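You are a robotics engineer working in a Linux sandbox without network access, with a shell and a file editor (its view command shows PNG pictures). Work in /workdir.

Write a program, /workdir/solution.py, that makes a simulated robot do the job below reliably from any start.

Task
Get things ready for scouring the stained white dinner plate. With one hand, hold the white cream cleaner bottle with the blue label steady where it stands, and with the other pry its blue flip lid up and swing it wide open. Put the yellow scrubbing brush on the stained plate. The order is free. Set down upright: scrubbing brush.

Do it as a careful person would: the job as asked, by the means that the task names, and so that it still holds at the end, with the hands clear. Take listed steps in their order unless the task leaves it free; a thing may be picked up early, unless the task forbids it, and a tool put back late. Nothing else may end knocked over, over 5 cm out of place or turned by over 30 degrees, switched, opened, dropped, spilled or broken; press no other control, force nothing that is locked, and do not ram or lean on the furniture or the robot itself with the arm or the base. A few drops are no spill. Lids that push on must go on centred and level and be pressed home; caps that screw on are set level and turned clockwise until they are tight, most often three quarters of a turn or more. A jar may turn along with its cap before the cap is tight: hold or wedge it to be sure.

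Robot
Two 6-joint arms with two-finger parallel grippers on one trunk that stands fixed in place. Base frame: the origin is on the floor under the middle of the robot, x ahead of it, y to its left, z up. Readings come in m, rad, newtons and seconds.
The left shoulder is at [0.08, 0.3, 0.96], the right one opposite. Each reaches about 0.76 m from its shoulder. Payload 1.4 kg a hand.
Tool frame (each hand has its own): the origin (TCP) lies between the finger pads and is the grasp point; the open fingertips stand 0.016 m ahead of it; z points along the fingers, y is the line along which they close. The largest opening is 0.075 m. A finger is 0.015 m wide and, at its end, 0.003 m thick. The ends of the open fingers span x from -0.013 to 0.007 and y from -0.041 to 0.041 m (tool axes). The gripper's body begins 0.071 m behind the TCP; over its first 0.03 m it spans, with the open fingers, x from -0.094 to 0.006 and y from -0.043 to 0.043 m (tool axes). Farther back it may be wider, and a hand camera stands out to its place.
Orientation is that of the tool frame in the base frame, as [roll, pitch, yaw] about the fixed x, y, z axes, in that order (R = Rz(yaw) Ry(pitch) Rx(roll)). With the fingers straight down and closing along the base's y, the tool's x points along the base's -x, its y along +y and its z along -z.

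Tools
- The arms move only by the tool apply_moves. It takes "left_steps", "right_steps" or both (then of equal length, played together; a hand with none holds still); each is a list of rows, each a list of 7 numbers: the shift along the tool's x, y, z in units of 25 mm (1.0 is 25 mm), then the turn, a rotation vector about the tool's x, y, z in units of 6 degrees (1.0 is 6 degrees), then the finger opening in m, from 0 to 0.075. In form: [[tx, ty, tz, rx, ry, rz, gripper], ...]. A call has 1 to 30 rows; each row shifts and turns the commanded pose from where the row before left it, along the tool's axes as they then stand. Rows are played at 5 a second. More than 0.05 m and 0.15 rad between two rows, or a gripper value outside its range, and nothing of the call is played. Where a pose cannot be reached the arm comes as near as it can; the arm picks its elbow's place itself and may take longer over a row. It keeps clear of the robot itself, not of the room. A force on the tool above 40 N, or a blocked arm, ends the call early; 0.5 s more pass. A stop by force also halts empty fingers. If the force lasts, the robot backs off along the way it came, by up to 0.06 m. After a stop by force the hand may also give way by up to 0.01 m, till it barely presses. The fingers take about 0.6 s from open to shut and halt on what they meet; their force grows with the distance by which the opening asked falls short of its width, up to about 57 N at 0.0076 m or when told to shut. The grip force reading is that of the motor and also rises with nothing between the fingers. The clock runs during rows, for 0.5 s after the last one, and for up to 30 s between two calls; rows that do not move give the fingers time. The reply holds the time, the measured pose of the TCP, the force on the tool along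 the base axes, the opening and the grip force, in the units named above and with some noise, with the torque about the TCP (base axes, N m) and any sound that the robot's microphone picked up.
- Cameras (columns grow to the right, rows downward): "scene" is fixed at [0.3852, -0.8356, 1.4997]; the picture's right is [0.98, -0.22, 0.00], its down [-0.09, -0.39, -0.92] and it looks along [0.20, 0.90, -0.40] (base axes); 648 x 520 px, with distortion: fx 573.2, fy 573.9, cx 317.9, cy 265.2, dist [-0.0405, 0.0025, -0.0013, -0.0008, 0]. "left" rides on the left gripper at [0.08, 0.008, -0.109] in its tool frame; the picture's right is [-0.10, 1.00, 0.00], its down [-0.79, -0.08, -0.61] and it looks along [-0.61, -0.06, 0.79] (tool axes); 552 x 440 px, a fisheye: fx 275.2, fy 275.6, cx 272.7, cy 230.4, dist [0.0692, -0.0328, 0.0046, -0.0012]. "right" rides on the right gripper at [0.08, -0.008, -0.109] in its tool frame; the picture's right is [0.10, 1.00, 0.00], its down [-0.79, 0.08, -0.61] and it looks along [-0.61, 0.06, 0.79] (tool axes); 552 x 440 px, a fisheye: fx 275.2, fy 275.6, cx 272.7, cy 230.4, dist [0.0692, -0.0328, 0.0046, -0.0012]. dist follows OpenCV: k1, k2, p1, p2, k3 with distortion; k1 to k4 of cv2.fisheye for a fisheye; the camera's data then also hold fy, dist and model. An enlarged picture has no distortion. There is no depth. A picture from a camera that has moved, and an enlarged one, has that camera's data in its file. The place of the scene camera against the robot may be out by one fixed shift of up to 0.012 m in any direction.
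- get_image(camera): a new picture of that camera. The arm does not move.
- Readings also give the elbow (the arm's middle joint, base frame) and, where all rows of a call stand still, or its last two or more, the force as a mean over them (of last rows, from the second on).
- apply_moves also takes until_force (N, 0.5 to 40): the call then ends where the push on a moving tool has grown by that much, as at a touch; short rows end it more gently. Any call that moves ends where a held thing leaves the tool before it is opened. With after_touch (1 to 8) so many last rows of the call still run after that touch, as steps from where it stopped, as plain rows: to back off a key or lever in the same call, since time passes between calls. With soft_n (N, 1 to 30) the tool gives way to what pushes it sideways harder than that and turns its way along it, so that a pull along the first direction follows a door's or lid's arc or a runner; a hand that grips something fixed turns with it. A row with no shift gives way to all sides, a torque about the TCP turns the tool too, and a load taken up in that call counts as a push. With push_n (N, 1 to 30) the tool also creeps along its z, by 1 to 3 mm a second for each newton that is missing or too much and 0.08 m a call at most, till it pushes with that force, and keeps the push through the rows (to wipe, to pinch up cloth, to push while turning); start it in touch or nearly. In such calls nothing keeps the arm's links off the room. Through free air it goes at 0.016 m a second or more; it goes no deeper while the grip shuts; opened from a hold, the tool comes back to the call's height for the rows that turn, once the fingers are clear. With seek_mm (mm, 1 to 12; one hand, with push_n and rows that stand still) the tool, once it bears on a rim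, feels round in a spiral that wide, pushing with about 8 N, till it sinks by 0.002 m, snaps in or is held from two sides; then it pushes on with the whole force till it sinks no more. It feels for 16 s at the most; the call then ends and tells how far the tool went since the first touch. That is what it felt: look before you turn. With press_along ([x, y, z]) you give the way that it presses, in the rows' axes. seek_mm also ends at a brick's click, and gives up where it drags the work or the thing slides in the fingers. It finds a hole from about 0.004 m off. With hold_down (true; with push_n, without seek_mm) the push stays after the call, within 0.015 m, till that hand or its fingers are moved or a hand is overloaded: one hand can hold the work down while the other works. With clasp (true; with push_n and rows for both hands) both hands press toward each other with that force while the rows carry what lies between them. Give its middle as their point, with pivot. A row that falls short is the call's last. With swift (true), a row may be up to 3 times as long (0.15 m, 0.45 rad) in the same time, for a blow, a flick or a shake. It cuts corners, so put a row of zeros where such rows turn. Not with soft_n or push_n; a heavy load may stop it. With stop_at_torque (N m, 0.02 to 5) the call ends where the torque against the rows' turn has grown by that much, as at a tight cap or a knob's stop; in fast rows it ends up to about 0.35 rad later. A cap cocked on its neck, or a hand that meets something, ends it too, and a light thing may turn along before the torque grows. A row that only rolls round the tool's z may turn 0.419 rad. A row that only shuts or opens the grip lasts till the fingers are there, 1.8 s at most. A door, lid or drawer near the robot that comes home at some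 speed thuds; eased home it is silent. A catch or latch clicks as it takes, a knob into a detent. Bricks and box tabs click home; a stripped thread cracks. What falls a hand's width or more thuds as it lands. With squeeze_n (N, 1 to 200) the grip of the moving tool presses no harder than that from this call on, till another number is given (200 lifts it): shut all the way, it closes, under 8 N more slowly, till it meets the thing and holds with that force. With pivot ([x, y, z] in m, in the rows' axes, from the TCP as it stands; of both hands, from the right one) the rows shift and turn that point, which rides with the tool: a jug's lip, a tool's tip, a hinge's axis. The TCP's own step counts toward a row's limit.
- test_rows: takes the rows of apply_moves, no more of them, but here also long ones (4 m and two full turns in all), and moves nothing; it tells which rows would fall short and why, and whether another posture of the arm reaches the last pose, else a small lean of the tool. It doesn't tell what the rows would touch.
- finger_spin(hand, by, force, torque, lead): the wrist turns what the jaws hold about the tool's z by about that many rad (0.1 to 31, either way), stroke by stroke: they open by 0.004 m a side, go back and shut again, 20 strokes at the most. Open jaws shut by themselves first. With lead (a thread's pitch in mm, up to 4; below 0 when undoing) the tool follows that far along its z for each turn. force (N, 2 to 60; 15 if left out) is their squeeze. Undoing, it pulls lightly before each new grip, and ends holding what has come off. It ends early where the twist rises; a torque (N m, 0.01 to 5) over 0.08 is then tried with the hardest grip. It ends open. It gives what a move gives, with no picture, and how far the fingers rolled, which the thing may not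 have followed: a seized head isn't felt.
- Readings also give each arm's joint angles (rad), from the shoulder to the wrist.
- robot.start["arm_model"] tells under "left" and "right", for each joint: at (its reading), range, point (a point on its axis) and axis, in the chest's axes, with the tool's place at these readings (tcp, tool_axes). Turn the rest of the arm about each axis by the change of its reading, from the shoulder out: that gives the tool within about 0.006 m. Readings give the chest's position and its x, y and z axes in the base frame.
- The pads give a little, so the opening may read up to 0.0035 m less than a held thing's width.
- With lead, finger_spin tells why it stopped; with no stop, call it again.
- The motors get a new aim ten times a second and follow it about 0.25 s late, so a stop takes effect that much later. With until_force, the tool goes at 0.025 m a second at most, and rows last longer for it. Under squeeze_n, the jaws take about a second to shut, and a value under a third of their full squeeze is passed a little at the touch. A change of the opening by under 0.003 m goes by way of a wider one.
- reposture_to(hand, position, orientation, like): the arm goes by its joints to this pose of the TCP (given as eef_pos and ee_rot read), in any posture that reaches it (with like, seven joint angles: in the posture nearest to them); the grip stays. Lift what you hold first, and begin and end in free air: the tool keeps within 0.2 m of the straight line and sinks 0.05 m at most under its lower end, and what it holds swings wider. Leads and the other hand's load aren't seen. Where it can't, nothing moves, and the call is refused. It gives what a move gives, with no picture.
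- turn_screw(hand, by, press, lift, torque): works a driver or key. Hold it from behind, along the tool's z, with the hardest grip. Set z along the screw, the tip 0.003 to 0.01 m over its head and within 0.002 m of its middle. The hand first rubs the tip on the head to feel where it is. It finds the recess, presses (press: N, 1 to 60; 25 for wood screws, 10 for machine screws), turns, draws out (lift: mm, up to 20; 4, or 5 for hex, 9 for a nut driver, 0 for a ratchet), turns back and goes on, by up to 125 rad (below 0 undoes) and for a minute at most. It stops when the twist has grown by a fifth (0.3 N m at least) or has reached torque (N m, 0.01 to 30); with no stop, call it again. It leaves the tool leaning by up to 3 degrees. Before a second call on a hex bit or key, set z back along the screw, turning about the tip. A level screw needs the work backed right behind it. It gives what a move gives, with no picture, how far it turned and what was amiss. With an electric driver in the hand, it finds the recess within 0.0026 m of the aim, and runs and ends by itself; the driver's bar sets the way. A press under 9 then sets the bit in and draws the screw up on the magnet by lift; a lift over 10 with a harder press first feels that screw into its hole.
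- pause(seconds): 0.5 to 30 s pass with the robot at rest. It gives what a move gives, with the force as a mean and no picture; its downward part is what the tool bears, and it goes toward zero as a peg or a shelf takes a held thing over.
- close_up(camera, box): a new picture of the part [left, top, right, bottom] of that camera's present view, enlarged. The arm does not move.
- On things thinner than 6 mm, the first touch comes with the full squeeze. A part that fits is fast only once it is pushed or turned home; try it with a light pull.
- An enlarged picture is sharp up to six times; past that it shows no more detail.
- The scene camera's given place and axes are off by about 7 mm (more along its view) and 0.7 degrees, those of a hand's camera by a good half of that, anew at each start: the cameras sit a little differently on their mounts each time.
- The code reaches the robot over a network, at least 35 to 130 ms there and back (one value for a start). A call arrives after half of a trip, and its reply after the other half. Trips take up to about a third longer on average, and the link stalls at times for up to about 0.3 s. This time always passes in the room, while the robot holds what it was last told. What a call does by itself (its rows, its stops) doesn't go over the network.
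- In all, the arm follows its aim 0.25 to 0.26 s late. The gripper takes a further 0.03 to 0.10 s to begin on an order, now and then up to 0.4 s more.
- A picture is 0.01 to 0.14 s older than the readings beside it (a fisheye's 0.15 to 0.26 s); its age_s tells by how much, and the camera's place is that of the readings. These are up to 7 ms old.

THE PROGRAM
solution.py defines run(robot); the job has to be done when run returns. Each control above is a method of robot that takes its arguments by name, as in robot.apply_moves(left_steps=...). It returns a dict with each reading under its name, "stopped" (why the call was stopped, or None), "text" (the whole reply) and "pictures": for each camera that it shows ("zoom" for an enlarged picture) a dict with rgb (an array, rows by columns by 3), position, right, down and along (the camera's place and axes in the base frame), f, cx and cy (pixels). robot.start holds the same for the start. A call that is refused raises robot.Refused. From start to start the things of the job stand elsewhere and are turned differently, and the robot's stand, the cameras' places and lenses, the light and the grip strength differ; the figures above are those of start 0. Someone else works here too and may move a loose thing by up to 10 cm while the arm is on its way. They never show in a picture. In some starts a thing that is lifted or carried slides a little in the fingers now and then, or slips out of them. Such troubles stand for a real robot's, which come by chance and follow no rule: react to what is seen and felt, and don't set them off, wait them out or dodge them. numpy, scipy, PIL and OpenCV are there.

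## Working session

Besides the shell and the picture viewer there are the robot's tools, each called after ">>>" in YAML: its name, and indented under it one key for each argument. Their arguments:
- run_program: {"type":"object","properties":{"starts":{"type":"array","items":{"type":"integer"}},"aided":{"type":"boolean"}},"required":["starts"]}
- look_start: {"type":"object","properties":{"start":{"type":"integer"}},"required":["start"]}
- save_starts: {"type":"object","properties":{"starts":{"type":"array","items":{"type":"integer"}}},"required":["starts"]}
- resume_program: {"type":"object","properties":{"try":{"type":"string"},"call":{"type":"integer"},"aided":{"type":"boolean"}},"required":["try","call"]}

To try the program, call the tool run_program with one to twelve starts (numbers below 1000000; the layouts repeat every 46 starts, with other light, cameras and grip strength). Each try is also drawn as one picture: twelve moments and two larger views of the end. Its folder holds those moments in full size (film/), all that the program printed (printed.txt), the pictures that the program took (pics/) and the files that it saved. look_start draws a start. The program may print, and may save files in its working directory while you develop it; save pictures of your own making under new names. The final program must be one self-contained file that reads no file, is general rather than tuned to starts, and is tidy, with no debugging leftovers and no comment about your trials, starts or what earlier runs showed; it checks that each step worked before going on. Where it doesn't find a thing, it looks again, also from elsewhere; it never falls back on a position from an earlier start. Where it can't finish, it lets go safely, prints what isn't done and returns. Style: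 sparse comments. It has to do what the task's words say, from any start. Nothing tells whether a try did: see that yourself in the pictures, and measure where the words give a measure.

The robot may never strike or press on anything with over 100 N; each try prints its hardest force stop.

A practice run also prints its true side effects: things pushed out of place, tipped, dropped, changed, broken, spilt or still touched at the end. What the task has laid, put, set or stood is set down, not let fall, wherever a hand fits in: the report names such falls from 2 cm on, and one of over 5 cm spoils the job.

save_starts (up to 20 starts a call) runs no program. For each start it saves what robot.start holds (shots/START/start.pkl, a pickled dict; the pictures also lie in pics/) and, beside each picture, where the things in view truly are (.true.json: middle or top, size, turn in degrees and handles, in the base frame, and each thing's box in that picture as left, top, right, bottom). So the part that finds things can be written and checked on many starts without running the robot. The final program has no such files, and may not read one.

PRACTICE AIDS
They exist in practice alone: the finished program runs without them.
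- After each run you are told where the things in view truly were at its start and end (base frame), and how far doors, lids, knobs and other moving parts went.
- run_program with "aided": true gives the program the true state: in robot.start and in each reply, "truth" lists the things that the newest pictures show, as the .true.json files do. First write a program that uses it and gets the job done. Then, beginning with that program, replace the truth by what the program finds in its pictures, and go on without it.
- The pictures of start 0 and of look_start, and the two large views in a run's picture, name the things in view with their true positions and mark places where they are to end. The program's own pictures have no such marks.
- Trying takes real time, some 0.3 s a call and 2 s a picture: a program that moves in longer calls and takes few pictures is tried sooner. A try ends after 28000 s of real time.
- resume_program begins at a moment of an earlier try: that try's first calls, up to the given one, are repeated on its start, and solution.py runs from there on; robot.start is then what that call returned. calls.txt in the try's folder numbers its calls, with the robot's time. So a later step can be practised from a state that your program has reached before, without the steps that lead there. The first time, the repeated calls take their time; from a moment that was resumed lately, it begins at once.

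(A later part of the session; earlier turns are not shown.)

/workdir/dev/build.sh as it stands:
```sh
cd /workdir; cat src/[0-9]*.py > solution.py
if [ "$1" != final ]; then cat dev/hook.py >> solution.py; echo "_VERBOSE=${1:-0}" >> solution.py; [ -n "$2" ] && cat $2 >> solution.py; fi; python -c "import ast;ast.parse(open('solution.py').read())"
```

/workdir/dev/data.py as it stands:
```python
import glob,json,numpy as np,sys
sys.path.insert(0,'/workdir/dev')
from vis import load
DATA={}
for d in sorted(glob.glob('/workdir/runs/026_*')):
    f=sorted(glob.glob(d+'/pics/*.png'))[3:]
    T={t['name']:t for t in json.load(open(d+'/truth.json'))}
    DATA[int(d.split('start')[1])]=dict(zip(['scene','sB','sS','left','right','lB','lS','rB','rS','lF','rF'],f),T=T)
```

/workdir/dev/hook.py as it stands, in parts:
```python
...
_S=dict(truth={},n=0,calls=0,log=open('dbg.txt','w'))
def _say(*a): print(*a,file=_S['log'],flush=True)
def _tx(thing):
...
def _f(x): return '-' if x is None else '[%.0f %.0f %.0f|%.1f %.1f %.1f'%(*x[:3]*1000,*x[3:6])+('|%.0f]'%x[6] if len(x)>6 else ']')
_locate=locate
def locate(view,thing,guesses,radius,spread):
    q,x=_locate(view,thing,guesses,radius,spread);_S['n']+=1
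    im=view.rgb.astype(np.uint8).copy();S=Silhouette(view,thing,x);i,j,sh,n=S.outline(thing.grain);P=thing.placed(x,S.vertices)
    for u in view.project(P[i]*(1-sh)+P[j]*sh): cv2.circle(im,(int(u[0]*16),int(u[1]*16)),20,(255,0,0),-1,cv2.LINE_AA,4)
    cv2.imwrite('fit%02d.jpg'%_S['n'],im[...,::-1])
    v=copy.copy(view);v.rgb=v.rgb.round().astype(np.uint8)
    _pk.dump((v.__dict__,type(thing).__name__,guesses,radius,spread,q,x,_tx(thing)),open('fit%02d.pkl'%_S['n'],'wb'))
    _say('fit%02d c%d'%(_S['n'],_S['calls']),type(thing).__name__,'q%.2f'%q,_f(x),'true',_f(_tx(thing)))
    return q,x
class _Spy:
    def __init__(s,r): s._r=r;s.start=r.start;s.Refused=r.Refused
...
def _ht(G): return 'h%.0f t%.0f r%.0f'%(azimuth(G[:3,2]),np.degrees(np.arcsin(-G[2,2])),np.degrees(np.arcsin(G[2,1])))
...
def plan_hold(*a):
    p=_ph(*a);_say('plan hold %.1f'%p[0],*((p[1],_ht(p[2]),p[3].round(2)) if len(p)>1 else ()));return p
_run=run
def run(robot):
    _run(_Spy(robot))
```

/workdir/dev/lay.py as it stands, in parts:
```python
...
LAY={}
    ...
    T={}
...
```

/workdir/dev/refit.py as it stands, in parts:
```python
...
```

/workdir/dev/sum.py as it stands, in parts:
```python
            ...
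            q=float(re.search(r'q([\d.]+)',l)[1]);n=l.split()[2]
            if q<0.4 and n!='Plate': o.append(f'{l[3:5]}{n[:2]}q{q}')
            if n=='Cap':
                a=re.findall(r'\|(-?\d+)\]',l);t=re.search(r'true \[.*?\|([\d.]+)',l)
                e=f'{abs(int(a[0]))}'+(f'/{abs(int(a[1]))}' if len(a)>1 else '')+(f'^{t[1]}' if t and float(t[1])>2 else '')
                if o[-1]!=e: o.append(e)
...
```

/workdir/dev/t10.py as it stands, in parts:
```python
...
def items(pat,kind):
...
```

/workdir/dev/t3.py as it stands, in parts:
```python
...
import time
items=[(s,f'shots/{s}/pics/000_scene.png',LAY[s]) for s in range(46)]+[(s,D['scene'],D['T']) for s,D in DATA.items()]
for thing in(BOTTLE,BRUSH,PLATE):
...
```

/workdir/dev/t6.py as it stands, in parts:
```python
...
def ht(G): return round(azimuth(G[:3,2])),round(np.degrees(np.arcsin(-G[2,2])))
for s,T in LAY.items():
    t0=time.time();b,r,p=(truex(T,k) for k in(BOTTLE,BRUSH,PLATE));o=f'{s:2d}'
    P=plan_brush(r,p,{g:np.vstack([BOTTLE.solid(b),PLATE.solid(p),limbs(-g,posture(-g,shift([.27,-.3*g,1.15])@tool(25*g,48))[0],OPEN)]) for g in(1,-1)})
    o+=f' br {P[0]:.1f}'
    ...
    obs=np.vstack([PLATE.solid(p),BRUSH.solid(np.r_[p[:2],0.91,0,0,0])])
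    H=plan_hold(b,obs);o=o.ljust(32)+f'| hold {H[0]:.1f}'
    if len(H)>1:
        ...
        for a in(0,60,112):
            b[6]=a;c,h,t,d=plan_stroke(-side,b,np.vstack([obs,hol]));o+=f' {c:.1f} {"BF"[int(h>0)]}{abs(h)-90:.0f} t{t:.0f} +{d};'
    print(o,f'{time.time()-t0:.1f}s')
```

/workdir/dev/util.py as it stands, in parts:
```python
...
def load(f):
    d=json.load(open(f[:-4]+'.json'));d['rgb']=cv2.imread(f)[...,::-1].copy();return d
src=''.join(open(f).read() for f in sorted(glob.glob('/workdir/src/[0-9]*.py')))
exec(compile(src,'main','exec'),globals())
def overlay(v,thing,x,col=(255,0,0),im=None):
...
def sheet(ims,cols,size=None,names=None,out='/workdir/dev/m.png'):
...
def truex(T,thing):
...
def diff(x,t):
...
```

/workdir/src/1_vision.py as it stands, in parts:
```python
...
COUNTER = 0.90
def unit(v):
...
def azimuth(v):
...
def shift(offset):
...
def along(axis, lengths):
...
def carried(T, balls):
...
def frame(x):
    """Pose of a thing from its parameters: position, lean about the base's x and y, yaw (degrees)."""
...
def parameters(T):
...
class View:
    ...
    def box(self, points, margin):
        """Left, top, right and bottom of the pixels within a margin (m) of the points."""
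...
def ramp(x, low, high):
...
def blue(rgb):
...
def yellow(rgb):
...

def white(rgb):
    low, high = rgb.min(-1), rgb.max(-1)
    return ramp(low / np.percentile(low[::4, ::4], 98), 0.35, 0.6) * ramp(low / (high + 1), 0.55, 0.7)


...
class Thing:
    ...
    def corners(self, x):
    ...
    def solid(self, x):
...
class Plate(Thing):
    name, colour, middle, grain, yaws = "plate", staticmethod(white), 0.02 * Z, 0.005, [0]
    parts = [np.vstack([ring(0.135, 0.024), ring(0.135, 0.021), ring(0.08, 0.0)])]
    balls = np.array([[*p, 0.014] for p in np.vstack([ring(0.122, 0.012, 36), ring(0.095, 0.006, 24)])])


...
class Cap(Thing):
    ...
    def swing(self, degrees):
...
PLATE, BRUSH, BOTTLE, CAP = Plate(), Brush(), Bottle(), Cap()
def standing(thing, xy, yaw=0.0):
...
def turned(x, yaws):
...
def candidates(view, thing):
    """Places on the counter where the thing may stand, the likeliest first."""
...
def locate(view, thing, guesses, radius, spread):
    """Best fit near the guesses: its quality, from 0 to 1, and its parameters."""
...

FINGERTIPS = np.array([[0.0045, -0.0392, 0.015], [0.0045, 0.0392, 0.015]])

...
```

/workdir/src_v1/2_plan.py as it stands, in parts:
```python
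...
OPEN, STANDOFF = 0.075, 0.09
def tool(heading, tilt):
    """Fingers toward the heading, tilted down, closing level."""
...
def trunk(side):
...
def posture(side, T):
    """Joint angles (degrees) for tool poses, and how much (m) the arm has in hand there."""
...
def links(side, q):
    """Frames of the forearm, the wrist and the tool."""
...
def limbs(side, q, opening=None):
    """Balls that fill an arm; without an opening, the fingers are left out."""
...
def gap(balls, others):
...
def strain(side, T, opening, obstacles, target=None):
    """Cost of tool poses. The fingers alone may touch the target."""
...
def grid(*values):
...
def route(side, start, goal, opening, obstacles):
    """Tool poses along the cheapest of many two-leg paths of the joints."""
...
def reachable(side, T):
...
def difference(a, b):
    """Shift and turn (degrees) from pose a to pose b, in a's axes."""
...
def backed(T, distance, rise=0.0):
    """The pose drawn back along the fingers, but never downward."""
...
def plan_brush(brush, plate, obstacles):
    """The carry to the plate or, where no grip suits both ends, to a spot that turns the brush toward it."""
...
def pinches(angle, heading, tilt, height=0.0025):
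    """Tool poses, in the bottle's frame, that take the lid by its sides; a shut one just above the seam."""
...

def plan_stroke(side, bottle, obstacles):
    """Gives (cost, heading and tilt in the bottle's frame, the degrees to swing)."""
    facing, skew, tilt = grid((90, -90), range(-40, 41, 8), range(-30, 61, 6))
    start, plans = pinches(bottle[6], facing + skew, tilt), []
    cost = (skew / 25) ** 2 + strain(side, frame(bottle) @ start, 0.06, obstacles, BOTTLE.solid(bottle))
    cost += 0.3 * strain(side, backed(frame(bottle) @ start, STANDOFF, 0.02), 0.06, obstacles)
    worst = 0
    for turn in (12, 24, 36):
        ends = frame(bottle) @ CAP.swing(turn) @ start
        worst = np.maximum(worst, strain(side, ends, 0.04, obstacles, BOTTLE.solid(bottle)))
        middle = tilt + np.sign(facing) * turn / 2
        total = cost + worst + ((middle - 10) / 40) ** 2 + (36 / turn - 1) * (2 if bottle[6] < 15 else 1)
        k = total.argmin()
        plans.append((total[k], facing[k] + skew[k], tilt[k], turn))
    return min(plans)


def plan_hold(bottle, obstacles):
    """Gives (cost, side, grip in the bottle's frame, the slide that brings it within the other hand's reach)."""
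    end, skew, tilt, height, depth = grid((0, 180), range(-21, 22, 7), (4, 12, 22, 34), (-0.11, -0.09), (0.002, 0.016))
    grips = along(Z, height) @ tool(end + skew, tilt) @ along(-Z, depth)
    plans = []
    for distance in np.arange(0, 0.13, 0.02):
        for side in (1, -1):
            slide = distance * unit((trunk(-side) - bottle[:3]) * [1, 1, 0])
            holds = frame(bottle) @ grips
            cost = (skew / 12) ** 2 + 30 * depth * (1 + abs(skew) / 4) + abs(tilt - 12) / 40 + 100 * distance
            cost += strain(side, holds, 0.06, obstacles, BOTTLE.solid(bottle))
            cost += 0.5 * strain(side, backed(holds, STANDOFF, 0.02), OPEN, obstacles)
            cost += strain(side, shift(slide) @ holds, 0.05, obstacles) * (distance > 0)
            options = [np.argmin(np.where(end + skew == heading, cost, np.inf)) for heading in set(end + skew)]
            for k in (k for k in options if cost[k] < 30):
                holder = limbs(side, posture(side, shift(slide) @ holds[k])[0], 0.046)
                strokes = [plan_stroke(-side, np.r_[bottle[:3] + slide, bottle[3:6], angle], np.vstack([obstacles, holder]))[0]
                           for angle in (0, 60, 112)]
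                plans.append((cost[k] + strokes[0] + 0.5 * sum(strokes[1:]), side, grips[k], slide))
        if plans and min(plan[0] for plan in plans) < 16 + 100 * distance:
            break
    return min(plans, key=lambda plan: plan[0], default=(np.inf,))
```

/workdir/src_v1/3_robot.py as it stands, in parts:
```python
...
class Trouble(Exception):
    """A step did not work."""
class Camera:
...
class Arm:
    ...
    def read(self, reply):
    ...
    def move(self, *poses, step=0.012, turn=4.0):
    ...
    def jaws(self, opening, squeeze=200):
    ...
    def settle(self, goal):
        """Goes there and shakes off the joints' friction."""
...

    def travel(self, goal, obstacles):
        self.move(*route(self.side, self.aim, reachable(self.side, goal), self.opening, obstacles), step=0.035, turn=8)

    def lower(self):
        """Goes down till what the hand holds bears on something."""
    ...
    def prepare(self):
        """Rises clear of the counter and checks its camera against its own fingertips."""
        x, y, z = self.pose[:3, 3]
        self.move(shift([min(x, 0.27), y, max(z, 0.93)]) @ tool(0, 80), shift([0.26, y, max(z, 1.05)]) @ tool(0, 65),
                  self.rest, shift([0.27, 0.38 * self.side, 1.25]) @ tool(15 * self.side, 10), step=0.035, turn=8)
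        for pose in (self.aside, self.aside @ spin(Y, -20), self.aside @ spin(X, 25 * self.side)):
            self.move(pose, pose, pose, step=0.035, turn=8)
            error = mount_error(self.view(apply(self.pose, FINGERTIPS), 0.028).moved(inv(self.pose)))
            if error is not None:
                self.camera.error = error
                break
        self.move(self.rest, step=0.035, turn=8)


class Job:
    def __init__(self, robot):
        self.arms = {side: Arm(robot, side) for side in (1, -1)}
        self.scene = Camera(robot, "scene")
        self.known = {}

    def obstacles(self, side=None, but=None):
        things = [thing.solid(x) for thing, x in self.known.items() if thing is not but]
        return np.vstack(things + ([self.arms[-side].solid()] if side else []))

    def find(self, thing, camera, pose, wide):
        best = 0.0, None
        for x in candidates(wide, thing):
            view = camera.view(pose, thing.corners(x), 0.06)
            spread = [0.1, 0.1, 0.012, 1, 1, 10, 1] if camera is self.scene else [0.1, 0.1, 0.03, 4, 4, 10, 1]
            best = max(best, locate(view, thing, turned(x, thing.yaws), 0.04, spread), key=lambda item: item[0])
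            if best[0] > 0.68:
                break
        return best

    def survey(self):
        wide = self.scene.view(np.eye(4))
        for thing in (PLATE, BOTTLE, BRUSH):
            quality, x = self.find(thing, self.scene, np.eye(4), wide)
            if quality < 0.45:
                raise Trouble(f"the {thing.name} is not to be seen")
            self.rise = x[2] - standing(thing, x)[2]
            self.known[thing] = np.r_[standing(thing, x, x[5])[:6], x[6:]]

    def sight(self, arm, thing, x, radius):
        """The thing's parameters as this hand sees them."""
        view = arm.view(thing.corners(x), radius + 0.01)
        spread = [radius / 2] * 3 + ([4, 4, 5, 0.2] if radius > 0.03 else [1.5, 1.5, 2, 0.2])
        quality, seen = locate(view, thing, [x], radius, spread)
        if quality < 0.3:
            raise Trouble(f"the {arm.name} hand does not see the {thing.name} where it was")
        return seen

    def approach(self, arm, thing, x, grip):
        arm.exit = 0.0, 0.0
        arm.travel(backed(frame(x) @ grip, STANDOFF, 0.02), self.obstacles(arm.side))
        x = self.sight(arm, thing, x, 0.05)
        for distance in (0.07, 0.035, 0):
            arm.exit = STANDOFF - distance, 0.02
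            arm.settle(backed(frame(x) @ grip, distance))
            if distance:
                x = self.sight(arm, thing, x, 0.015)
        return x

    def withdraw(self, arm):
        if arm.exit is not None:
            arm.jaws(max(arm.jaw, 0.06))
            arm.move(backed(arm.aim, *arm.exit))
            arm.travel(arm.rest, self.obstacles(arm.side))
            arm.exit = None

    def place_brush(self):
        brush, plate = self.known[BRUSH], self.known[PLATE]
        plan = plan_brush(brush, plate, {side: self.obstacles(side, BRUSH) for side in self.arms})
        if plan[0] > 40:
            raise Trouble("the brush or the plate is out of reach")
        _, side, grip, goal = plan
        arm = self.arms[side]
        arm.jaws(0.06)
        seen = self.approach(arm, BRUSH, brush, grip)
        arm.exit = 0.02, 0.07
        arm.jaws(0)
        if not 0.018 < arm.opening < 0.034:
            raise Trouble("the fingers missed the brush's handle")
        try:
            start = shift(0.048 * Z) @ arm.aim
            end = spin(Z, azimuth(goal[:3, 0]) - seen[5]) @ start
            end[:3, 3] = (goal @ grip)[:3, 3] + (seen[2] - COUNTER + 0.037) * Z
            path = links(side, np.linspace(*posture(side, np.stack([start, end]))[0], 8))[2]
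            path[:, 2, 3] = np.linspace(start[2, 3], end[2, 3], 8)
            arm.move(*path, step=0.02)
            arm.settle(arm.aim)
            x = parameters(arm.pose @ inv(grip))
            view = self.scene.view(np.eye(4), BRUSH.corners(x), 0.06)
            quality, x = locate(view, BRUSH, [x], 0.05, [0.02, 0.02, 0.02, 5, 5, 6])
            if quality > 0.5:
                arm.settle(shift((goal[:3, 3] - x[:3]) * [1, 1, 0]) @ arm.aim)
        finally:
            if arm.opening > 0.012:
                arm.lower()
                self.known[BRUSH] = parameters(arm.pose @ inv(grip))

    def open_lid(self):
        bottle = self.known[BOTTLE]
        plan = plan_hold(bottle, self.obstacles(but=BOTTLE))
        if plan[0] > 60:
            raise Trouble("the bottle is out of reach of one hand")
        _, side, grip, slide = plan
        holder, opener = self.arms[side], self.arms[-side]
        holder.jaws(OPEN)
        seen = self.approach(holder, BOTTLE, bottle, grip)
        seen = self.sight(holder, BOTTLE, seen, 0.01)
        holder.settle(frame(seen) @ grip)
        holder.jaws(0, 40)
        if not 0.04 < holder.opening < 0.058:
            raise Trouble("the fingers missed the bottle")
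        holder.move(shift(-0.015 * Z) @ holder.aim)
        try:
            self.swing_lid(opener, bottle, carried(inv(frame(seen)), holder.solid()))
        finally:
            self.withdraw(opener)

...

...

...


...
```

```bash
cd /workdir && python - <<'E'
s=open('src/2_plan.py').read()
a=s.index('def plan_hold(')
s=s[:a]+'''def plan_hold(bottle, obstacles):
    """Gives (cost, side, grip in the bottle's frame, the slide that brings it within both hands' reach)."""
    end, skew, tilt, height, depth = grid((0, 180), range(-21, 22, 7), (4, 12, 20), (-0.11, -0.09), (0.002, 0.016))
    grips = along(Z, height) @ tool(end + skew, tilt) @ along(-Z, depth)
    costs = (skew / 12) ** 2 + 30 * depth * (1 + abs(skew) / 4) + abs(tilt - 12) / 40
    heading, tilt, depth = grid(range(0, 360, 12), (-26, -18, -10), (0.002, 0.008))
    grips = np.vstack([grips, shift(-0.03 * Z) @ tool(heading, tilt) @ along(-Z, depth)])
    costs = np.r_[costs, SHOULDER + 60 * depth]
    best = np.inf,
    for distance, side in product(np.arange(0, 0.13, 0.02), (1, -1)):
        if best[0] < 16 + 100 * distance and side > 0:
            break
        slide = distance * unit((trunk(-side) - bottle[:3]) * [1, 1, 0])
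        holds, slid = frame(bottle) @ grips, np.r_[bottle[:3] + slide, bottle[3:6]]
        cost = costs + 100 * distance + strain(side, holds, 0.06, obstacles, BOTTLE.solid(bottle))
        cost += 0.5 * strain(side, backed(holds, STANDOFF, 0.02), OPEN, obstacles)
        cost += strain(side, shift(slide) @ holds, 0.05, obstacles) * (distance > 0)
        for k in np.argsort(cost)[:40]:
            total, holder = cost[k], limbs(side, posture(side, shift(slide) @ holds[k])[0], 0.05)
            for angle, weight in ((0, 1), (112, 0.5), (60, 0.5)):
                if total < min(best[0], 60):
                    total += weight * plan_stroke(-side, np.r_[slid, angle], obstacles, holder)[0]
            if total < min(best[0], 60):
                best = total, side, grips[k], slide
    return best
SHOULDER=3
'''
s=s.replace('''def plan_stroke(side, bottle, obstacles):''','''def plan_stroke(side, bottle, obstacles, holder):''')
s=s.replace('''    facing, skew, tilt = grid((90, -90), range(-40, 41, 8), range(-30, 61, 6))
''','''    obstacles = np.vstack([obstacles, holder + [0, 0, 0, 0.008]])
    facing, skew, tilt = grid((90, -90), range(-40, 41, 8), range(-30, 61, 6))
''')
open('src/2_plan.py','w').write(s)
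s=open('dev/t6.py').read()
s=s.replace("c,h,t,d=plan_stroke(-side,b,np.vstack([obs,hol]));o+=f' {c:.1f} ","c,h,t,d=plan_stroke(-side,b,obs,hol);g=min(gap(limbs(-side,posture(-side,frame(b)@CAP.swing(u)@pinches(a,h,t))[0],w),hol) for u,w in((0,.06),(d,.06)));o+=f' {c:.1f} g{g*1000:.0f} ")
s=s.replace("for s,T in LAY.items():\n","for s,T in LAY.items():\n    if any(a.isdigit() for a in sys.argv[1:]) and str(s) not in sys.argv: continue\n")
s=s.replace("    P=plan_brush(","    P=(0,) if 'h' in sys.argv else plan_brush(").replace("o.ljust(32)","o")
open('dev/t6.py','w').write(s)
E
python dev/t6.py h | sed 's/ br 0.0| hold//'
```

```text
 0 1.7 R d0 t12 z-107 sl0 | 0.7 g27 F-8 t6 +36; 0.3 g33 F-8 t0 +36; 0.6 g27 F-8 t0 +36; 1.3s
 1 1.4 R d0 t4 z-89 sl0 | 0.5 g25 B0 t30 +36; 0.1 g31 B0 t24 +36; 0.4 g25 B0 t24 +36; 1.0s
 2 1.4 R d0 t4 z-89 sl0 | 0.5 g26 B8 t30 +36; 0.0 g33 B0 t30 +36; 0.3 g26 B0 t30 +36; 0.6s
 3 1.4 R d0 t4 z-89 sl0 | 0.5 g25 B0 t30 +36; 0.1 g31 B0 t24 +36; 0.4 g25 B0 t24 +36; 1.0s
 4 3.1 R d0 t12 z-107 sl0 | 1.6 g19 B-8 t18 +36; 0.8 g26 B-16 t18 +36; 0.9 g27 B-16 t18 +36; 0.9s
 5 1.3 R d0 t4 z-89 sl0 | 0.4 g28 B8 t36 +36; 0.0 g33 B0 t30 +36; 0.3 g26 B0 t30 +36; 0.7s
 6 5.7 L d0 t12 z-107 sl0 | 3.6 g14 B0 t0 +24; 1.5 g27 B0 t0 +24; 1.1 g27 B0 t0 +24; 1.0s
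 7 16.7 R d-72 t-26 z-34 sl0 | 8.6 g14 F-32 t18 +12; 4.4 g22 F-40 t6 +24; 4.4 g23 F-40 t6 +24; 0.9s
 8 5.8 L d0 t12 z-107 sl0 | 2.2 g18 F16 t-24 +36; 2.2 g19 F8 t-18 +24; 3.5 g23 F16 t-12 +12; 1.1s
 9 3.4 R d-7 t4 z-89 sl0 | 1.1 g26 F-16 t6 +36; 0.4 g31 F-8 t0 +36; 0.4 g30 F-8 t6 +36; 1.0s
10 4.7 R d0 t4 z-89 sl0 | 2.4 g14 B-16 t18 +36; 1.5 g26 B-16 t12 +24; 1.5 g25 B-16 t12 +24; 0.8s
11 1.6 R d0 t4 z-89 sl0 | 0.4 g28 B8 t36 +36; 0.1 g33 B0 t30 +36; 0.4 g25 B0 t24 +36; 0.9s
12 7.1 R d-14 t4 z-89 sl0 | 1.0 g18 B8 t30 +36; 0.5 g23 B0 t30 +36; 0.9 g17 B0 t30 +36; 1.3s
13 3.0 R d0 t4 z-89 sl0 | 0.8 g28 F-8 t12 +36; 0.3 g32 F0 t6 +36; 0.5 g24 F0 t6 +36; 0.8s
14 3.8 R d0 t12 z-107 sl0 | 1.8 g15 F0 t-12 +36; 1.1 g25 F0 t-6 +24; 1.7 g25 F0 t0 +24; 0.8s
15 1.6 R d0 t12 z-107 sl0 | 0.7 g26 B0 t30 +36; 0.2 g33 B0 t24 +36; 0.4 g28 B0 t24 +36; 0.8s
16 1.4 L d0 t4 z-89 sl0 | 0.5 g26 B-8 t30 +36; 0.0 g33 B0 t30 +36; 0.3 g26 B0 t30 +36; 0.7s
17 2.6 L d0 t12 z-107 sl0 | 1.1 g24 F16 t-12 +36; 0.6 g28 F8 t-12 +36; 1.1 g32 F16 t-6 +24; 0.8s
18 1.3 R d0 t4 z-89 sl0 | 0.4 g28 B8 t36 +36; 0.0 g33 B0 t30 +36; 0.3 g26 B0 t30 +36; 0.8s
19 2.1 R d0 t12 z-107 sl0 | 0.9 g25 B-8 t30 +36; 0.6 g33 B-16 t30 +36; 0.7 g29 B-16 t24 +36; 1.3s
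20 1.9 L d0 t4 z-89 sl0 | 0.8 g20 B-8 t18 +36; 0.3 g30 B-8 t18 +36; 0.4 g24 B0 t18 +36; 0.8s
21 2.6 L d0 t12 z-107 sl0 | 1.4 g19 B-8 t12 +36; 0.5 g28 B0 t12 +36; 0.5 g26 B0 t18 +36; 0.9s
22 1.3 R d0 t4 z-89 sl0 | 0.4 g28 B0 t36 +36; 0.0 g33 B0 t30 +36; 0.3 g26 B0 t30 +36; 0.8s
23 2.5 R d0 t4 z-89 sl0 | 0.9 g28 F-16 t0 +36; 0.3 g34 F-8 t0 +36; 0.5 g26 F-8 t0 +36; 0.3s
24 1.3 R d0 t4 z-89 sl0 | 0.4 g28 B8 t36 +36; 0.0 g33 B0 t30 +36; 0.3 g26 B0 t30 +36; 0.9s
25 11.2 R d-24 t-26 z-34 sl0 | 3.8 g11 B0 t30 +24; 1.7 g18 B0 t30 +24; 2.6 g10 B-8 t30 +24; 0.8s
26 1.4 R d0 t4 z-89 sl0 | 0.5 g25 B0 t30 +36; 0.0 g33 B0 t30 +36; 0.3 g26 B0 t30 +36; 0.7s
27 24.2 L d0 t12 z-107 sl10 | 2.9 g24 F24 t-24 +24; 3.6 g22 F16 t-18 +12; 16.2 g11 F16 t-18 +12; 1.9s
28 1.8 R d0 t12 z-107 sl0 | 0.8 g25 F-8 t0 +36; 0.3 g33 F-8 t0 +36; 0.6 g27 F-8 t0 +36; 1.1s
29 4.3 L d0 t12 z-107 sl0 | 2.0 g15 F8 t-18 +36; 1.1 g28 F8 t-12 +24; 2.1 g17 F8 t-12 +24; 1.0s
30 4.3 R d0 t4 z-89 sl0 | 2.0 g25 B-24 t30 +36; 1.2 g31 B-24 t24 +36; 1.6 g25 B-24 t24 +36; 1.1s
31 1.6 R d0 t12 z-107 sl0 | 0.8 g25 B-8 t30 +36; 0.2 g33 B0 t24 +36; 0.4 g30 B-8 t30 +36; 0.4s
32 1.4 L d0 t4 z-89 sl0 | 0.5 g26 B-8 t30 +36; 0.0 g33 B0 t30 +36; 0.3 g26 B0 t30 +36; 0.6s
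33 14.4 R d-84 t-26 z-34 sl0 | 5.5 g15 F-40 t18 +36; 4.7 g23 F-40 t30 +24; 4.5 g26 F-40 t30 +24; 0.7s
34 5.3 L d0 t12 z-107 sl0 | 2.4 g18 F8 t-12 +24; 1.7 g21 F0 t-12 +24; 2.9 g27 F8 t-6 +12; 1.0s
35 10.2 L d-7 t12 z-107 sl0 | 4.3 g14 F-8 t-12 +24; 3.2 g13 F-8 t-18 +24; 4.6 g17 F-8 t-6 +12; 0.9s
36 1.4 R d0 t4 z-89 sl0 | 0.5 g26 B8 t30 +36; 0.0 g33 B0 t30 +36; 0.3 g26 B0 t30 +36; 0.6s
37 1.6 R d0 t4 z-89 sl0 | 0.6 g23 B8 t24 +36; 0.1 g31 B0 t24 +36; 0.4 g25 B0 t24 +36; 0.9s
38 10.7 R d48 t-26 z-34 sl0 | 3.6 g17 B-32 t12 +36; 2.4 g33 B-32 t12 +36; 2.7 g31 B-32 t6 +24; 0.3s
39 1.3 R d0 t4 z-89 sl0 | 0.4 g28 B8 t36 +36; 0.0 g33 B0 t30 +36; 0.3 g26 B0 t30 +36; 1.1s
40 10.8 R d-60 t-26 z-34 sl0 | 3.7 g14 F-24 t18 +36; 2.3 g29 F-32 t12 +36; 2.5 g28 F-32 t12 +36; 0.8s
41 1.6 R d0 t4 z-89 sl0 | 0.6 g23 B8 t24 +36; 0.1 g31 B0 t24 +36; 0.4 g25 B0 t24 +36; 0.7s
42 4.5 L d0 t12 z-107 sl0 | 2.1 g15 F8 t-18 +36; 1.2 g28 F8 t-12 +24; 2.3 g17 F8 t-12 +24; 0.8s
43 4.6 R d0 t4 z-89 sl0 | 2.4 g14 B-16 t18 +36; 1.3 g31 B-24 t24 +36; 1.5 g25 B-16 t12 +24; 0.7s
44 1.7 R d0 t12 z-107 sl0 | 0.7 g27 F-8 t6 +36; 0.3 g33 F-8 t0 +36; 0.6 g27 F-8 t0 +36; 0.9s
45 1.9 L d0 t4 z-89 sl0 | 0.8 g20 B-8 t18 +36; 0.3 g30 B-8 t18 +36; 0.4 g25 B0 t24 +36; 0.9s
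```

```bash
cd /workdir && cat > dev/t15.py <<'E'
from t10 import *
for d,n,v,th,g,r,sp,q0,x0,t in items('runs/030_*',CAP):
    if len(g)>1 and abs(t[6]-g[0][6])<45:
        o=[]
        for da in(-36,-24,-16,-8,0,8,16):
            a=t[6]+da
            o.append('  .' if a<-3 or a>152 else '%3.0f'%(100*locate(v,th,[np.r_[g[0][:6],a]],r,sp[:6]+[0.2])[0]))
        print(d[14:].rjust(2),n,'%3.0f:'%t[6],*o)
E
python dev/t15.py
```

```text
10 23  26:   .  64  72  74  78  76  67
10 26  45:  54  61  66  70  80  82  59
10 29  66:  57  58  66  58  64  58  52
10 32  88:  44  51  55  69  82  81  77
10 35 121:  53  61  73  83  85  82  83
10 38 142:  65  68  75  79  84  88   .
16 29  16:   .   .  78  86  86  80  69
16 33  50:  58  70  70  73  77  77  72
16 36  84:  58  59  64  78  85  83  68
16 39 118:  59  74  87  90  91  84  79
16 42 143:  72  72  77  83  91  89   .
21 22  35:  60  69  76  79  83  83  71
21 26  70:  60  66  69  73  75  67  60
21 30 105:  58  64  65  78  80  69  65
21 33 139:  72  84  86  89  89  88   .
21 36 144:  64  66  64  79  88   .   .
29 19  24:   .  65  73  83  90  79  69
29 23  47:  65  72  83  80  90  82  73
29 26  72:  69  78  84  84  88  88  80
 8 47  22:   .  70  81  77  86  75  74
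 8 51  46:  71  79  84  82  84  86  89
 8 54  72:  75  80  79  85  84  82  77
 8 57  83:  68  72  76  85  88  84  80
 8 60  91:  58  66  78  84  88  82  77
 8 63 102:  54  61  72  83  82  81  72
 8 65 114:  59  69  78  81  85  80  78
 8 67 125:  78  82  80  82  86  83  77
```

```bash
cd /workdir && python - <<'E'
s=open('src/2_plan.py').read()
a=s.index('def plan_hold(')
s=s[:a]+'''def bottle_grips():
    """Tool poses in the bottle's frame and their costs: across its flat body or, from any side, round its shoulder."""
    end, skew, tilt, height, depth = grid((0, 180), range(-21, 22, 7), (4, 12, 20), (-0.11, -0.09), (0.002, 0.016))
    body = along(Z, height) @ tool(end + skew, tilt) @ along(-Z, depth)
    costs = (skew / 12) ** 2 + 30 * depth * (1 + abs(skew) / 4) + abs(tilt - 12) / 40
    heading, tilt, depth = grid(range(0, 360, 12), (-26, -18, -10), (0.002, 0.008))
    shoulder = shift(-0.03 * Z) @ tool(heading, tilt) @ along(-Z, depth)
    return np.vstack([body, shoulder]), np.r_[costs, 4 + 60 * depth]


GRIPS, GRIP_COSTS = bottle_grips()


def grip_costs(side, bottle, obstacles):
    holds = frame(bottle) @ GRIPS
    cost = GRIP_COSTS + strain(side, holds, 0.06, obstacles, BOTTLE.solid(bottle))
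    return cost + 0.5 * strain(side, backed(holds, STANDOFF, 0.02), OPEN, obstacles)


def plan_hold(bottle, obstacles):
    """Gives (cost, side, grip) of the hold that leaves the other hand the most room at the lid."""
    best = 30, None, None
    for side in (1, -1):
        cost = grip_costs(side, bottle, obstacles)
        for k in np.argsort(cost)[:40]:
            total, holder = cost[k], limbs(side, posture(side, frame(bottle) @ GRIPS[k])[0], 0.05)
            for angle, weight in ((0, 1), (112, 0.5), (60, 0.5)):
                if total < best[0]:
                    total += weight * plan_stroke(-side, np.r_[bottle[:6], angle], obstacles, holder)[0]
            if total < best[0]:
                best = total, side, GRIPS[k]
    return best


def nearest_reachable(bottle, obstacles):
    """The place nearest to the bottle's own where both hands can work on it."""
    far = max((1, -1), key=lambda side: norm(bottle[:3] - trunk(side)))
    for distance in (0.02, 0.03, 0.04, 0.06, 0.08, 0.11, 0.14):
        x = np.r_[bottle[:2] + distance * unit((trunk(far) - bottle[:3])[:2]), bottle[2:]]
        if plan_hold(x, obstacles)[0] < 20:
            return x
    return None
'''
open('src/2_plan.py','w').write(s)

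s=open('src/1_vision.py').read()
s=s.replace('''def white(rgb):
    low, high = rgb.min(-1), rgb.max(-1)
    return ramp(low / np.percentile(low[::4, ::4], 98), 0.35, 0.6) * ramp(low / (high + 1), 0.55, 0.7)
''','''def china(rgb):
    """White, or the yellow of a brush that stands on it."""
    low, high = rgb.min(-1), rgb.max(-1)
    white = ramp(low / np.percentile(low[::4, ::4], 98), 0.35, 0.6) * ramp(low / (high + 1), 0.55, 0.7)
    return np.maximum(white, 0.6 * yellow(rgb))
''').replace('staticmethod(white)','staticmethod(china)')
s=s.replace('''FINGERTIPS =''','''def locate_lid(view, x, angles):
    """Fits the cap at each of the lid's angles; those near x's own are preferred."""
    fits = [locate(view, CAP, [np.r_[x[:6], angle]], 0.012, [0.008] * 3 + [1.5, 1.5, 2, 2 if angle > 8 else 0.2])
            for angle in angles]
    return max(fits, key=lambda item: item[0] - 0.002 * abs(item[1][6] - x[6]))


FINGERTIPS =''')
open('src/1_vision.py','w').write(s)

s=open('src/3_robot.py').read()
a=s.index('class Job:')
s=s[:a]
s=s.replace('''    def travel(self, goal, obstacles):
        self.move(*route(self.side, self.aim, reachable(self.side, goal), self.opening, obstacles), step=0.035, turn=8)
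''','''    def route(self, goal, obstacles):
        return route(self.side, self.aim, reachable(self.side, goal), self.opening, obstacles)

    def travel(self, *poses):
        self.move(*poses, step=0.035, turn=8)
''')
s=s.replace('''        self.move(shift([min(x, 0.27), y, max(z, 0.93)]) @ tool(0, 80), shift([0.26, y, max(z, 1.05)]) @ tool(0, 65),
                  self.rest, shift([0.27, 0.38 * self.side, 1.25]) @ tool(15 * self.side, 10), step=0.035, turn=8)
''','''        self.travel(shift([min(x, 0.27), y, max(z, 0.93)]) @ tool(0, 80), shift([0.26, y, max(z, 1.05)]) @ tool(0, 65),
                    self.rest, shift([0.27, 0.38 * self.side, 1.25]) @ tool(15 * self.side, 10))
''').replace("self.move(pose, pose, pose, step=0.035, turn=8)","self.travel(pose, pose, pose)").replace("self.move(self.rest, step=0.035, turn=8)","self.travel(self.rest)")
s+='''class Job:
    def __init__(self, robot):
        self.arms = {side: Arm(robot, side) for side in (1, -1)}
        self.scene = Camera(robot, "scene")
        self.known = {}
        self.set_down, self.lid_touched, self.home, self.failed_pries = False, False, None, 0

    def obstacles(self, side=None, but=None):
        things = [thing.solid(x) for thing, x in self.known.items() if thing is not but]
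        return np.vstack(things + ([self.arms[-side].solid()] if side else []))

    # ------------------------------------------------------------ looking

    def lookouts(self):
        """The fixed camera, the hands' cameras, then all again with the arms elsewhere."""
        yield self.scene, np.eye(4)
        for arm in self.arms.values():
            yield arm.camera, arm.pose
        for arm in self.arms.values():
            arm.exit = 0.0, 0.0
            arm.travel(arm.aside, arm.aside)
            yield self.scene, np.eye(4)
            for heading in (0, -50):
                pose = shift(arm.rest[:3, 3]) @ tool(heading * arm.side, 58)
                arm.travel(arm.rest, pose, pose, pose)
                yield arm.camera, arm.pose
            self.withdraw(arm)

    def find(self, thing):
        best, last = (0.0, None), [self.known[thing]] if thing in self.known else []
        for camera, pose in self.lookouts():
            lean = 1 if camera is self.scene and thing is not BRUSH else 4
            spread = [0.1, 0.1, 0.012 if camera is self.scene else 0.03, lean, lean, 10, 0.2]
            for x in last + candidates(camera.view(pose), thing):
                x = np.r_[x[:6], (last or [x])[0][6:]]
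                view = camera.view(pose, thing.corners(x), 0.06)
                found = locate(view, thing, turned(x, thing.yaws), 0.04, spread)
                best = max(best, found, key=lambda item: item[0])
                if best[0] > 0.62:
                    break
            if best[0] > 0.45:
                break
        for arm in self.arms.values():
            self.withdraw(arm)
        if best[0] <= 0.45:
            raise Trouble(f"the {thing.name} is not to be seen")
        x = best[1]
        if thing is PLATE and camera is self.scene:
            camera.error[2] += COUNTER - x[2]
        if thing is BOTTLE and self.lid_touched:
            x[6] = locate_lid(camera.view(pose, x[:3] + 0.01 * Z, 0.07), x, [x[6], *LID_ANGLES])[1][6]
        leaning = thing is BRUSH and norm(x[3:5]) > 6
        self.known[thing] = x if leaning else np.r_[standing(thing, x, x[5])[:6], x[6:]]

    def drift(self, thing):
        """How far the fixed camera sees a thing moved since it was found."""
        x = self.known[thing]
        view = self.scene.view(np.eye(4), thing.corners(x), 0.11)
        quality, now = locate(view, thing, turned(x, x[5] + np.array([0, -20, 20])), 0.11, [0.1, 0.1, 0.004, 1, 1, 10, 0.2])
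        moved = (now - x)[:3] * [1, 1, 0]
        return moved * (quality > 0.5 and norm(moved) > 0.02)

    def expect(self, thing):
        if self.drift(thing).any():
            raise Trouble(f"the {thing.name} has been moved")

    def sight(self, arm, thing, x, radius):
        """The thing's parameters as this hand sees them."""
        view = arm.view(thing.corners(x), radius + 0.01)
        spread = [radius / 2] * 3 + ([4, 4, 5, 0.2] if radius > 0.03 else [1.5, 1.5, 2, 0.2])
        quality, seen = locate(view, thing, [x], radius, spread)
        if quality < 0.3:
            raise Trouble(f"the {arm.name} hand does not see the {thing.name} where it was")
        return seen

    def sight_lid(self, arm, x, angles):
        quality, seen = locate_lid(arm.view(CAP.corners(x), 0.022), x, angles)
        if quality < 0.4:
            raise Trouble(f"the {arm.name} hand does not see the lid")
        self.known[BOTTLE][6] = seen[6]
        return seen

    # ------------------------------------------------------------ coming and going

    def approach(self, arm, thing, grip, loose=True):
        """Brings the open fingers to a grip, by sight; gives the thing's parameters as this hand sees them."""
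        x, arm.exit = self.known[thing], (0.0, 0.0)
        path = arm.route(backed(frame(x) @ grip, STANDOFF, 0.02), self.obstacles(arm.side))
        for leg in (path[:13], path[13:]):
            arm.travel(*leg)
            if loose:
                self.expect(thing)
        x = self.sight(arm, thing, x, 0.05)
        for distance in (0.07, 0.035, 0):
            arm.exit = STANDOFF - distance, 0.02
            arm.settle(backed(frame(x) @ grip, distance))
            if distance:
                x = self.sight(arm, thing, x, 0.015)
        return x

    def withdraw(self, arm):
        if arm.exit is not None:
            distance, rise = arm.exit
            arm.jaws(max(arm.jaw, 0.06))
            arm.move(backed(arm.aim, distance / 2), backed(arm.aim, distance, rise))
            arm.exit = 0.0, 0.0
            arm.travel(*arm.route(arm.rest, self.obstacles(arm.side)))
            arm.exit = None

    # ------------------------------------------------------------ the brush

    def brush_placed(self):
        brush = self.known[BRUSH]
        return norm(brush[:2] - self.known[PLATE][:2]) < 0.06 and norm(brush[3:5]) < 15

    def place_brush(self):
        brush, plate = self.known[BRUSH], self.known[PLATE]
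        plan = plan_brush(brush, plate, {side: self.obstacles(side, BRUSH) for side in self.arms})
        if plan[0] > 40:
            raise Trouble("the brush or the plate is out of reach")
        _, side, grip, goal = plan
        arm, self.set_down = self.arms[side], False
        arm.jaws(0.06)
        seen = self.approach(arm, BRUSH, grip)
        arm.exit = 0.02, 0.07
        arm.jaws(0)
        if not 0.018 < arm.opening < 0.034:
            raise Trouble("the fingers missed the brush's handle")
        try:
            start = shift(0.046 * Z) @ arm.aim
            end = goal @ inv(frame(brush)) @ start
            end[:3, 3] = (goal @ grip)[:3, 3] + (seen[2] - brush[2] + 0.035) * Z
            path = links(side, np.linspace(*posture(side, np.stack([start, end]))[0], 8))[2]
            path[:, 2, 3] = np.linspace(start[2, 3], end[2, 3], 8)
            arm.move(*path, step=0.02)
            arm.settle(arm.aim)
            drift = self.drift(PLATE) if norm(goal[:2, 3] - plate[:2]) < 0.06 else np.zeros(3)
            x = parameters(arm.pose @ inv(grip))
            view = self.scene.view(np.eye(4), BRUSH.corners(x), 0.06)
            quality, found = locate(view, BRUSH, [x], 0.05, [0.02, 0.02, 0.02, 5, 5, 6])
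            miss = goal[:3, 3] + drift - (found if quality > 0.5 else x)[:3]
            arm.settle(shift(miss * [1, 1, 0]) @ arm.aim)
        finally:
            if arm.opening > 0.012:
                arm.lower()
            self.known[BRUSH] = standing(BRUSH, *np.split(parameters(arm.pose @ inv(grip))[[0, 1, 5]], [2])[:1], azimuth((arm.pose @ inv(grip))[:3, 0]))
        self.set_down = True

    # ------------------------------------------------------------ the bottle

    def lid_open(self):
        return self.known[BOTTLE][6] > 120

    def grasp_bottle(self, arm, grip):
        arm.jaws(OPEN)
        seen = self.sight(arm, BOTTLE, self.approach(arm, BOTTLE, grip), 0.01)
        arm.settle(frame(seen) @ grip)
        arm.jaws(0, 40)
        if not 0.03 < arm.opening < 0.072:
            raise Trouble("the fingers missed the bottle")
        arm.aim = arm.aim
        return seen

    def slide_bottle(self, goal):
        bottle, obstacles = self.known[BOTTLE], self.obstacles(but=BOTTLE)
        side = min(self.arms, key=lambda side: norm(bottle[:3] - trunk(side)))
        cost = grip_costs(side, bottle, obstacles) + grip_costs(side, np.r_[goal[:3], bottle[3:]], obstacles)
        if cost.min() > 40:
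            raise Trouble("the bottle is out of reach")
        arm = self.arms[side]
        self.grasp_bottle(arm, GRIPS[cost.argmin()])
        held, end = arm.aim, arm.pose[:3, 3] + (goal - bottle)[:3]
        for _ in range(4):
            arm.move(shift((end - arm.pose[:3, 3]) * [0.9, 0.9, 0]) @ arm.aim, step=0.005)
        held[:2, 3] = arm.pose[:2, 3]
        arm.move(held)
        self.known[BOTTLE] = np.r_[goal[:3], bottle[3:]]

    def open_lid(self):
        bottle, obstacles = self.known[BOTTLE], self.obstacles(but=BOTTLE)
        _, side, grip = plan_hold(bottle, obstacles)
        if side is None:
            goal = nearest_reachable(bottle, obstacles)
            if goal is None:
                raise Trouble("the bottle is out of reach of one hand")
            self.home = bottle if self.home is None else self.home
            return self.slide_bottle(goal)
        holder, opener = self.arms[side], self.arms[-side]
        seen = self.grasp_bottle(holder, grip)
        holder.move(shift(-0.015 * Z) @ holder.aim)
        try:
            self.swing_lid(opener, carried(inv(frame(seen)), holder.solid()))
        finally:
            self.withdraw(opener)
            holder.move(shift(0.015 * Z) @ holder.aim)

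    def swing_lid(self, arm, holder):
        """Pinches the lid by its sides and turns it about its hinge, stroke by stroke, as far as the wrist allows."""
        def stroke(x):
            _, heading, tilt, turn = plan_stroke(arm.side, x, self.obstacles(but=BOTTLE), carried(frame(x), holder))
            return heading, tilt, turn

        heading, tilt, turn = stroke(self.known[BOTTLE])
        arm.jaws(0.06)
        x = self.approach(arm, BOTTLE, pinches(self.known[BOTTLE][6], heading, tilt), loose=False)
        x, idle = self.sight_lid(arm, x, LID_ANGLES if self.lid_touched else [0]), 0
        while x[6] < 138 and idle < 4:
            height = PRY_HEIGHTS[self.failed_pries % len(PRY_HEIGHTS)]
            for _ in range(4):
                pinch = frame(x) @ pinches(x[6], heading, tilt, height)
                if norm(difference(arm.pose, pinch)[0]) < (0.0015 if x[6] < 15 else 0.003):
                    break
                arm.settle(pinch)
                x = self.sight_lid(arm, x, [x[6]])
            before, self.lid_touched = x[6], True
            arm.jaws(0, 200 if before < 15 else 20)
            turn = min(turn, 146 - before) if arm.opening > 0.028 else 0
            arm.move(*(frame(x) @ CAP.swing(np.linspace(0, turn, 13)[1:]) @ inv(frame(x)) @ arm.aim))
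            arm.jaws(0.06)
            x[6] = before + 0.95 * turn
            x = self.sight_lid(arm, x, before + np.linspace(0, turn + 8, 7) if turn else LID_ANGLES)
            idle += x[6] < before + 5
            self.failed_pries += x[6] < 6
            heading, tilt, turn = stroke(x)

    # ------------------------------------------------------------ the whole

    def survey(self):
        for thing in (PLATE, BOTTLE, BRUSH):
            self.find(thing)

    def bottle_home(self):
        return self.home is None or norm(self.known[BOTTLE][:2] - self.home[:2]) < 0.02

    def attempt(self, step):
        """Runs a step and brings both hands back; tells whether it met no trouble."""
        fine = True
        for action in [step] + [lambda arm=arm: self.withdraw(arm) for arm in self.arms.values()] * 2:
            try:
                action()
            except (Trouble, self.scene.robot.Refused) as trouble:
                print(trouble)
                fine = False
        return fine

    def work(self):
        goals = ((lambda: self.brush_placed() and self.set_down, self.place_brush, 7),
                 (self.lid_open, self.open_lid, 5),
                 (self.bottle_home, lambda: self.slide_bottle(self.home), 2))
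        tries = [0] * len(goals)
        while self.attempt(self.survey) or self.attempt(self.survey):
            due = [k for k, (done, _, limit) in enumerate(goals) if tries[k] < limit and not done()]
            if not due:
                return True
            tries[due[0]] += 1
            self.attempt(goals[due[0]][1])
        return False


LID_ANGLES = range(0, 151, 10)
PRY_HEIGHTS = 0.0025, 0.0045, 0.001, 0.006


def run(robot):
    job = Job(robot)
    for arm in job.arms.values():
        job.attempt(arm.prepare)
    if not job.work():
        print("Not done: the things could not all be found, so the job is unfinished or unchecked.")
        return
    if not job.brush_placed():
        print("Not done: the brush does not stand on the plate.")
    if not job.lid_open():
        print("Not done: the bottle's lid is not wide open.")
    if not job.bottle_home():
        print("Not done: the bottle is not back in its place.")
'''
s=s.replace('''            self.known[BRUSH] = standing(BRUSH, *np.split(parameters(arm.pose @ inv(grip))[[0, 1, 5]], [2])[:1], azimuth((arm.pose @ inv(grip))[:3, 0]))
''','''            x = parameters(arm.pose @ inv(grip))
            self.known[BRUSH] = standing(BRUSH, x, x[5])
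''').replace("        arm.aim = arm.aim\n","")
open('src/3_robot.py','w').write(s)

s=open('dev/hook.py').read()
s=s.replace('''    q,x=_locate(view,thing,guesses,radius,spread);_S['n']+=1
''','''    q,x=_locate(view,thing,guesses,radius,spread)
    if thing is not CAP: _log(view,thing,guesses,radius,spread,q,x)
    return q,x
_ll=locate_lid
def locate_lid(view,x0,angles):
    q,x=_ll(view,x0,angles);_log(view,CAP,[x0],list(angles),None,q,x);return q,x
def _log(view,thing,guesses,radius,spread,q,x):
    _S['n']+=1
''').replace("""'true',_f(_tx(thing)))
    return q,x""","""'true',_f(_tx(thing)),'S' if view.pos[2]>1.35 and abs(view.pos[1])>0.5 else 'H',radius if thing is not CAP else '')""")
s=s.replace("*((p[1],_ht(p[2]),p[3].round(2)) if len(p)>1 else ()))","*((p[1],_ht(p[2]),'z%.0f'%(p[2][2,3]*1000)) if p[1] else ()))")
s=s.replace("_run=run\n","_print=print\ndef print(*a,**k):\n    _print(*a,**k)\n    if not k: _say('*',*a)\n_run=run\n")
open('dev/hook.py','w').write(s)
s=open('dev/sum.py').read()
s=s.replace("if q<0.4 and n!='Plate'","if q<0.45")
s=s.replace("e=f'{abs(int(a[0]))}'","e=('S' if ' S' in l else '')+f'{abs(int(a[0]))}'")
open('dev/sum.py','w').write(s)
E
bash dev/build.sh 0; python dev/t3.py 2>&1 | cut -c1-260
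```

```text
bottle 2 ['0.36(   7  -10   -2 |  0.1  0.1  47.6 lid -0/-0)', '0.30( 205 -211   -1 | -0.3  0.4 113.8 lid 0/-0)']
bottle 36 ['0.37( -25 -612   13 |  0.1 -0.3 136.5 lid 0/-0)', '0.68(  -0   -4   11 |  0.1  0.1   0.2 lid 0/-0)']
bottle 40 ['0.52(   4   55   -4 | -0.4  0.1  -1.1 lid -0/-0)', '0.53(   5   50   -2 | -0.4  0.1  -1.5 lid -0/-0)']
bottle 47 ['0.72( -19   91    1 |  0.5 -0.4  -6.1 lid 0/-0)', '0.70( -19   92    1 |  0.6 -0.3  -5.8 lid 0/-0)']
bottle good [(0.54, 41), (0.56, 11), (0.57, 25), (0.58, 52), (0.59, 44), (0.61, 12)] false [(0.52, 40), (0.53, 23), (0.55, 19), (0.7, 47), (0.72, 47), (0.73, 47)] 1.17
brush good [(0.56, 5), (0.58, 38), (0.59, 2), (0.66, 51), (0.75, 23), (0.77, 0)] false [(0.26, 7), (0.33, 43), (0.37, 32), (0.39, 47), (0.48, 0), (0.54, 20)] 0.52
plate good [(0.79, 88), (0.8, 10), (0.82, 73), (0.83, 41), (0.86, 26), (0.9, 2)] false [(0.47, 35), (0.47, 41), (0.48, 2), (0.52, 24), (0.52, 30), (0.54, 27)] 0.27
```

```bash
cd /workdir && cat > dev/t16.py <<'E'
from util import *
from data import DATA
from lay import LAY
ims=[]
for s in map(int,sys.argv[1:]):
    f,T=(f'shots/{s}/pics/000_scene.png',LAY[s]) if s<46 else (DATA[s]['scene'],DATA[s]['T'])
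    v=View(load(f));t=truex(T,BOTTLE);l,tp,r,b=v.box(t[:3]+BOTTLE.middle,0.2);tone=blue(v.rgb)
    x=candidates(v,BOTTLE)[0];q,x=locate(v,BOTTLE,turned(x,BOTTLE.yaws),0.04,[.1,.1,.012,1,1,10,1]);print(s,q,diff(x,t))
    ims+=[overlay(v,BOTTLE,x)[tp:b,l:r],np.repeat((tone*255).astype(np.uint8)[tp:b,l:r,None],3,2)]
sheet(ims,4,(360,360))
E
python dev/t16.py 2 36 40 47 23 19; sed 's#/workdir/src/#/workdir/src_v1/#' dev/util.py > /tmp/util.py; cp dev/t3.py /tmp/t3.py; cd /workdir; PYTHONPATH=/tmp:dev python /tmp/t3.py 2>&1 | grep bottle | cut -c1-260
```

```text
2 0.3591767500454598 (   7  -10   -2 |  0.1  0.1  47.6 lid -0/-0)
36 0.36534309499187034 ( -25 -612   13 |  0.1 -0.3 136.5 lid 0/-0)
40 0.5212937357021598 (   4   55   -4 | -0.4  0.1  -1.1 lid -0/-0)
47 0.7220898717105075 ( -19   91    1 |  0.5 -0.4  -6.1 lid 0/-0)
23 0.8186444284252506 (  -2   -6    6 | -0.9 -0.3   0.1 lid -0/-0)
19 0.7226687854918633 (   1  -21    1 |  1.0 -0.4   0.9 lid -1/-0)
```

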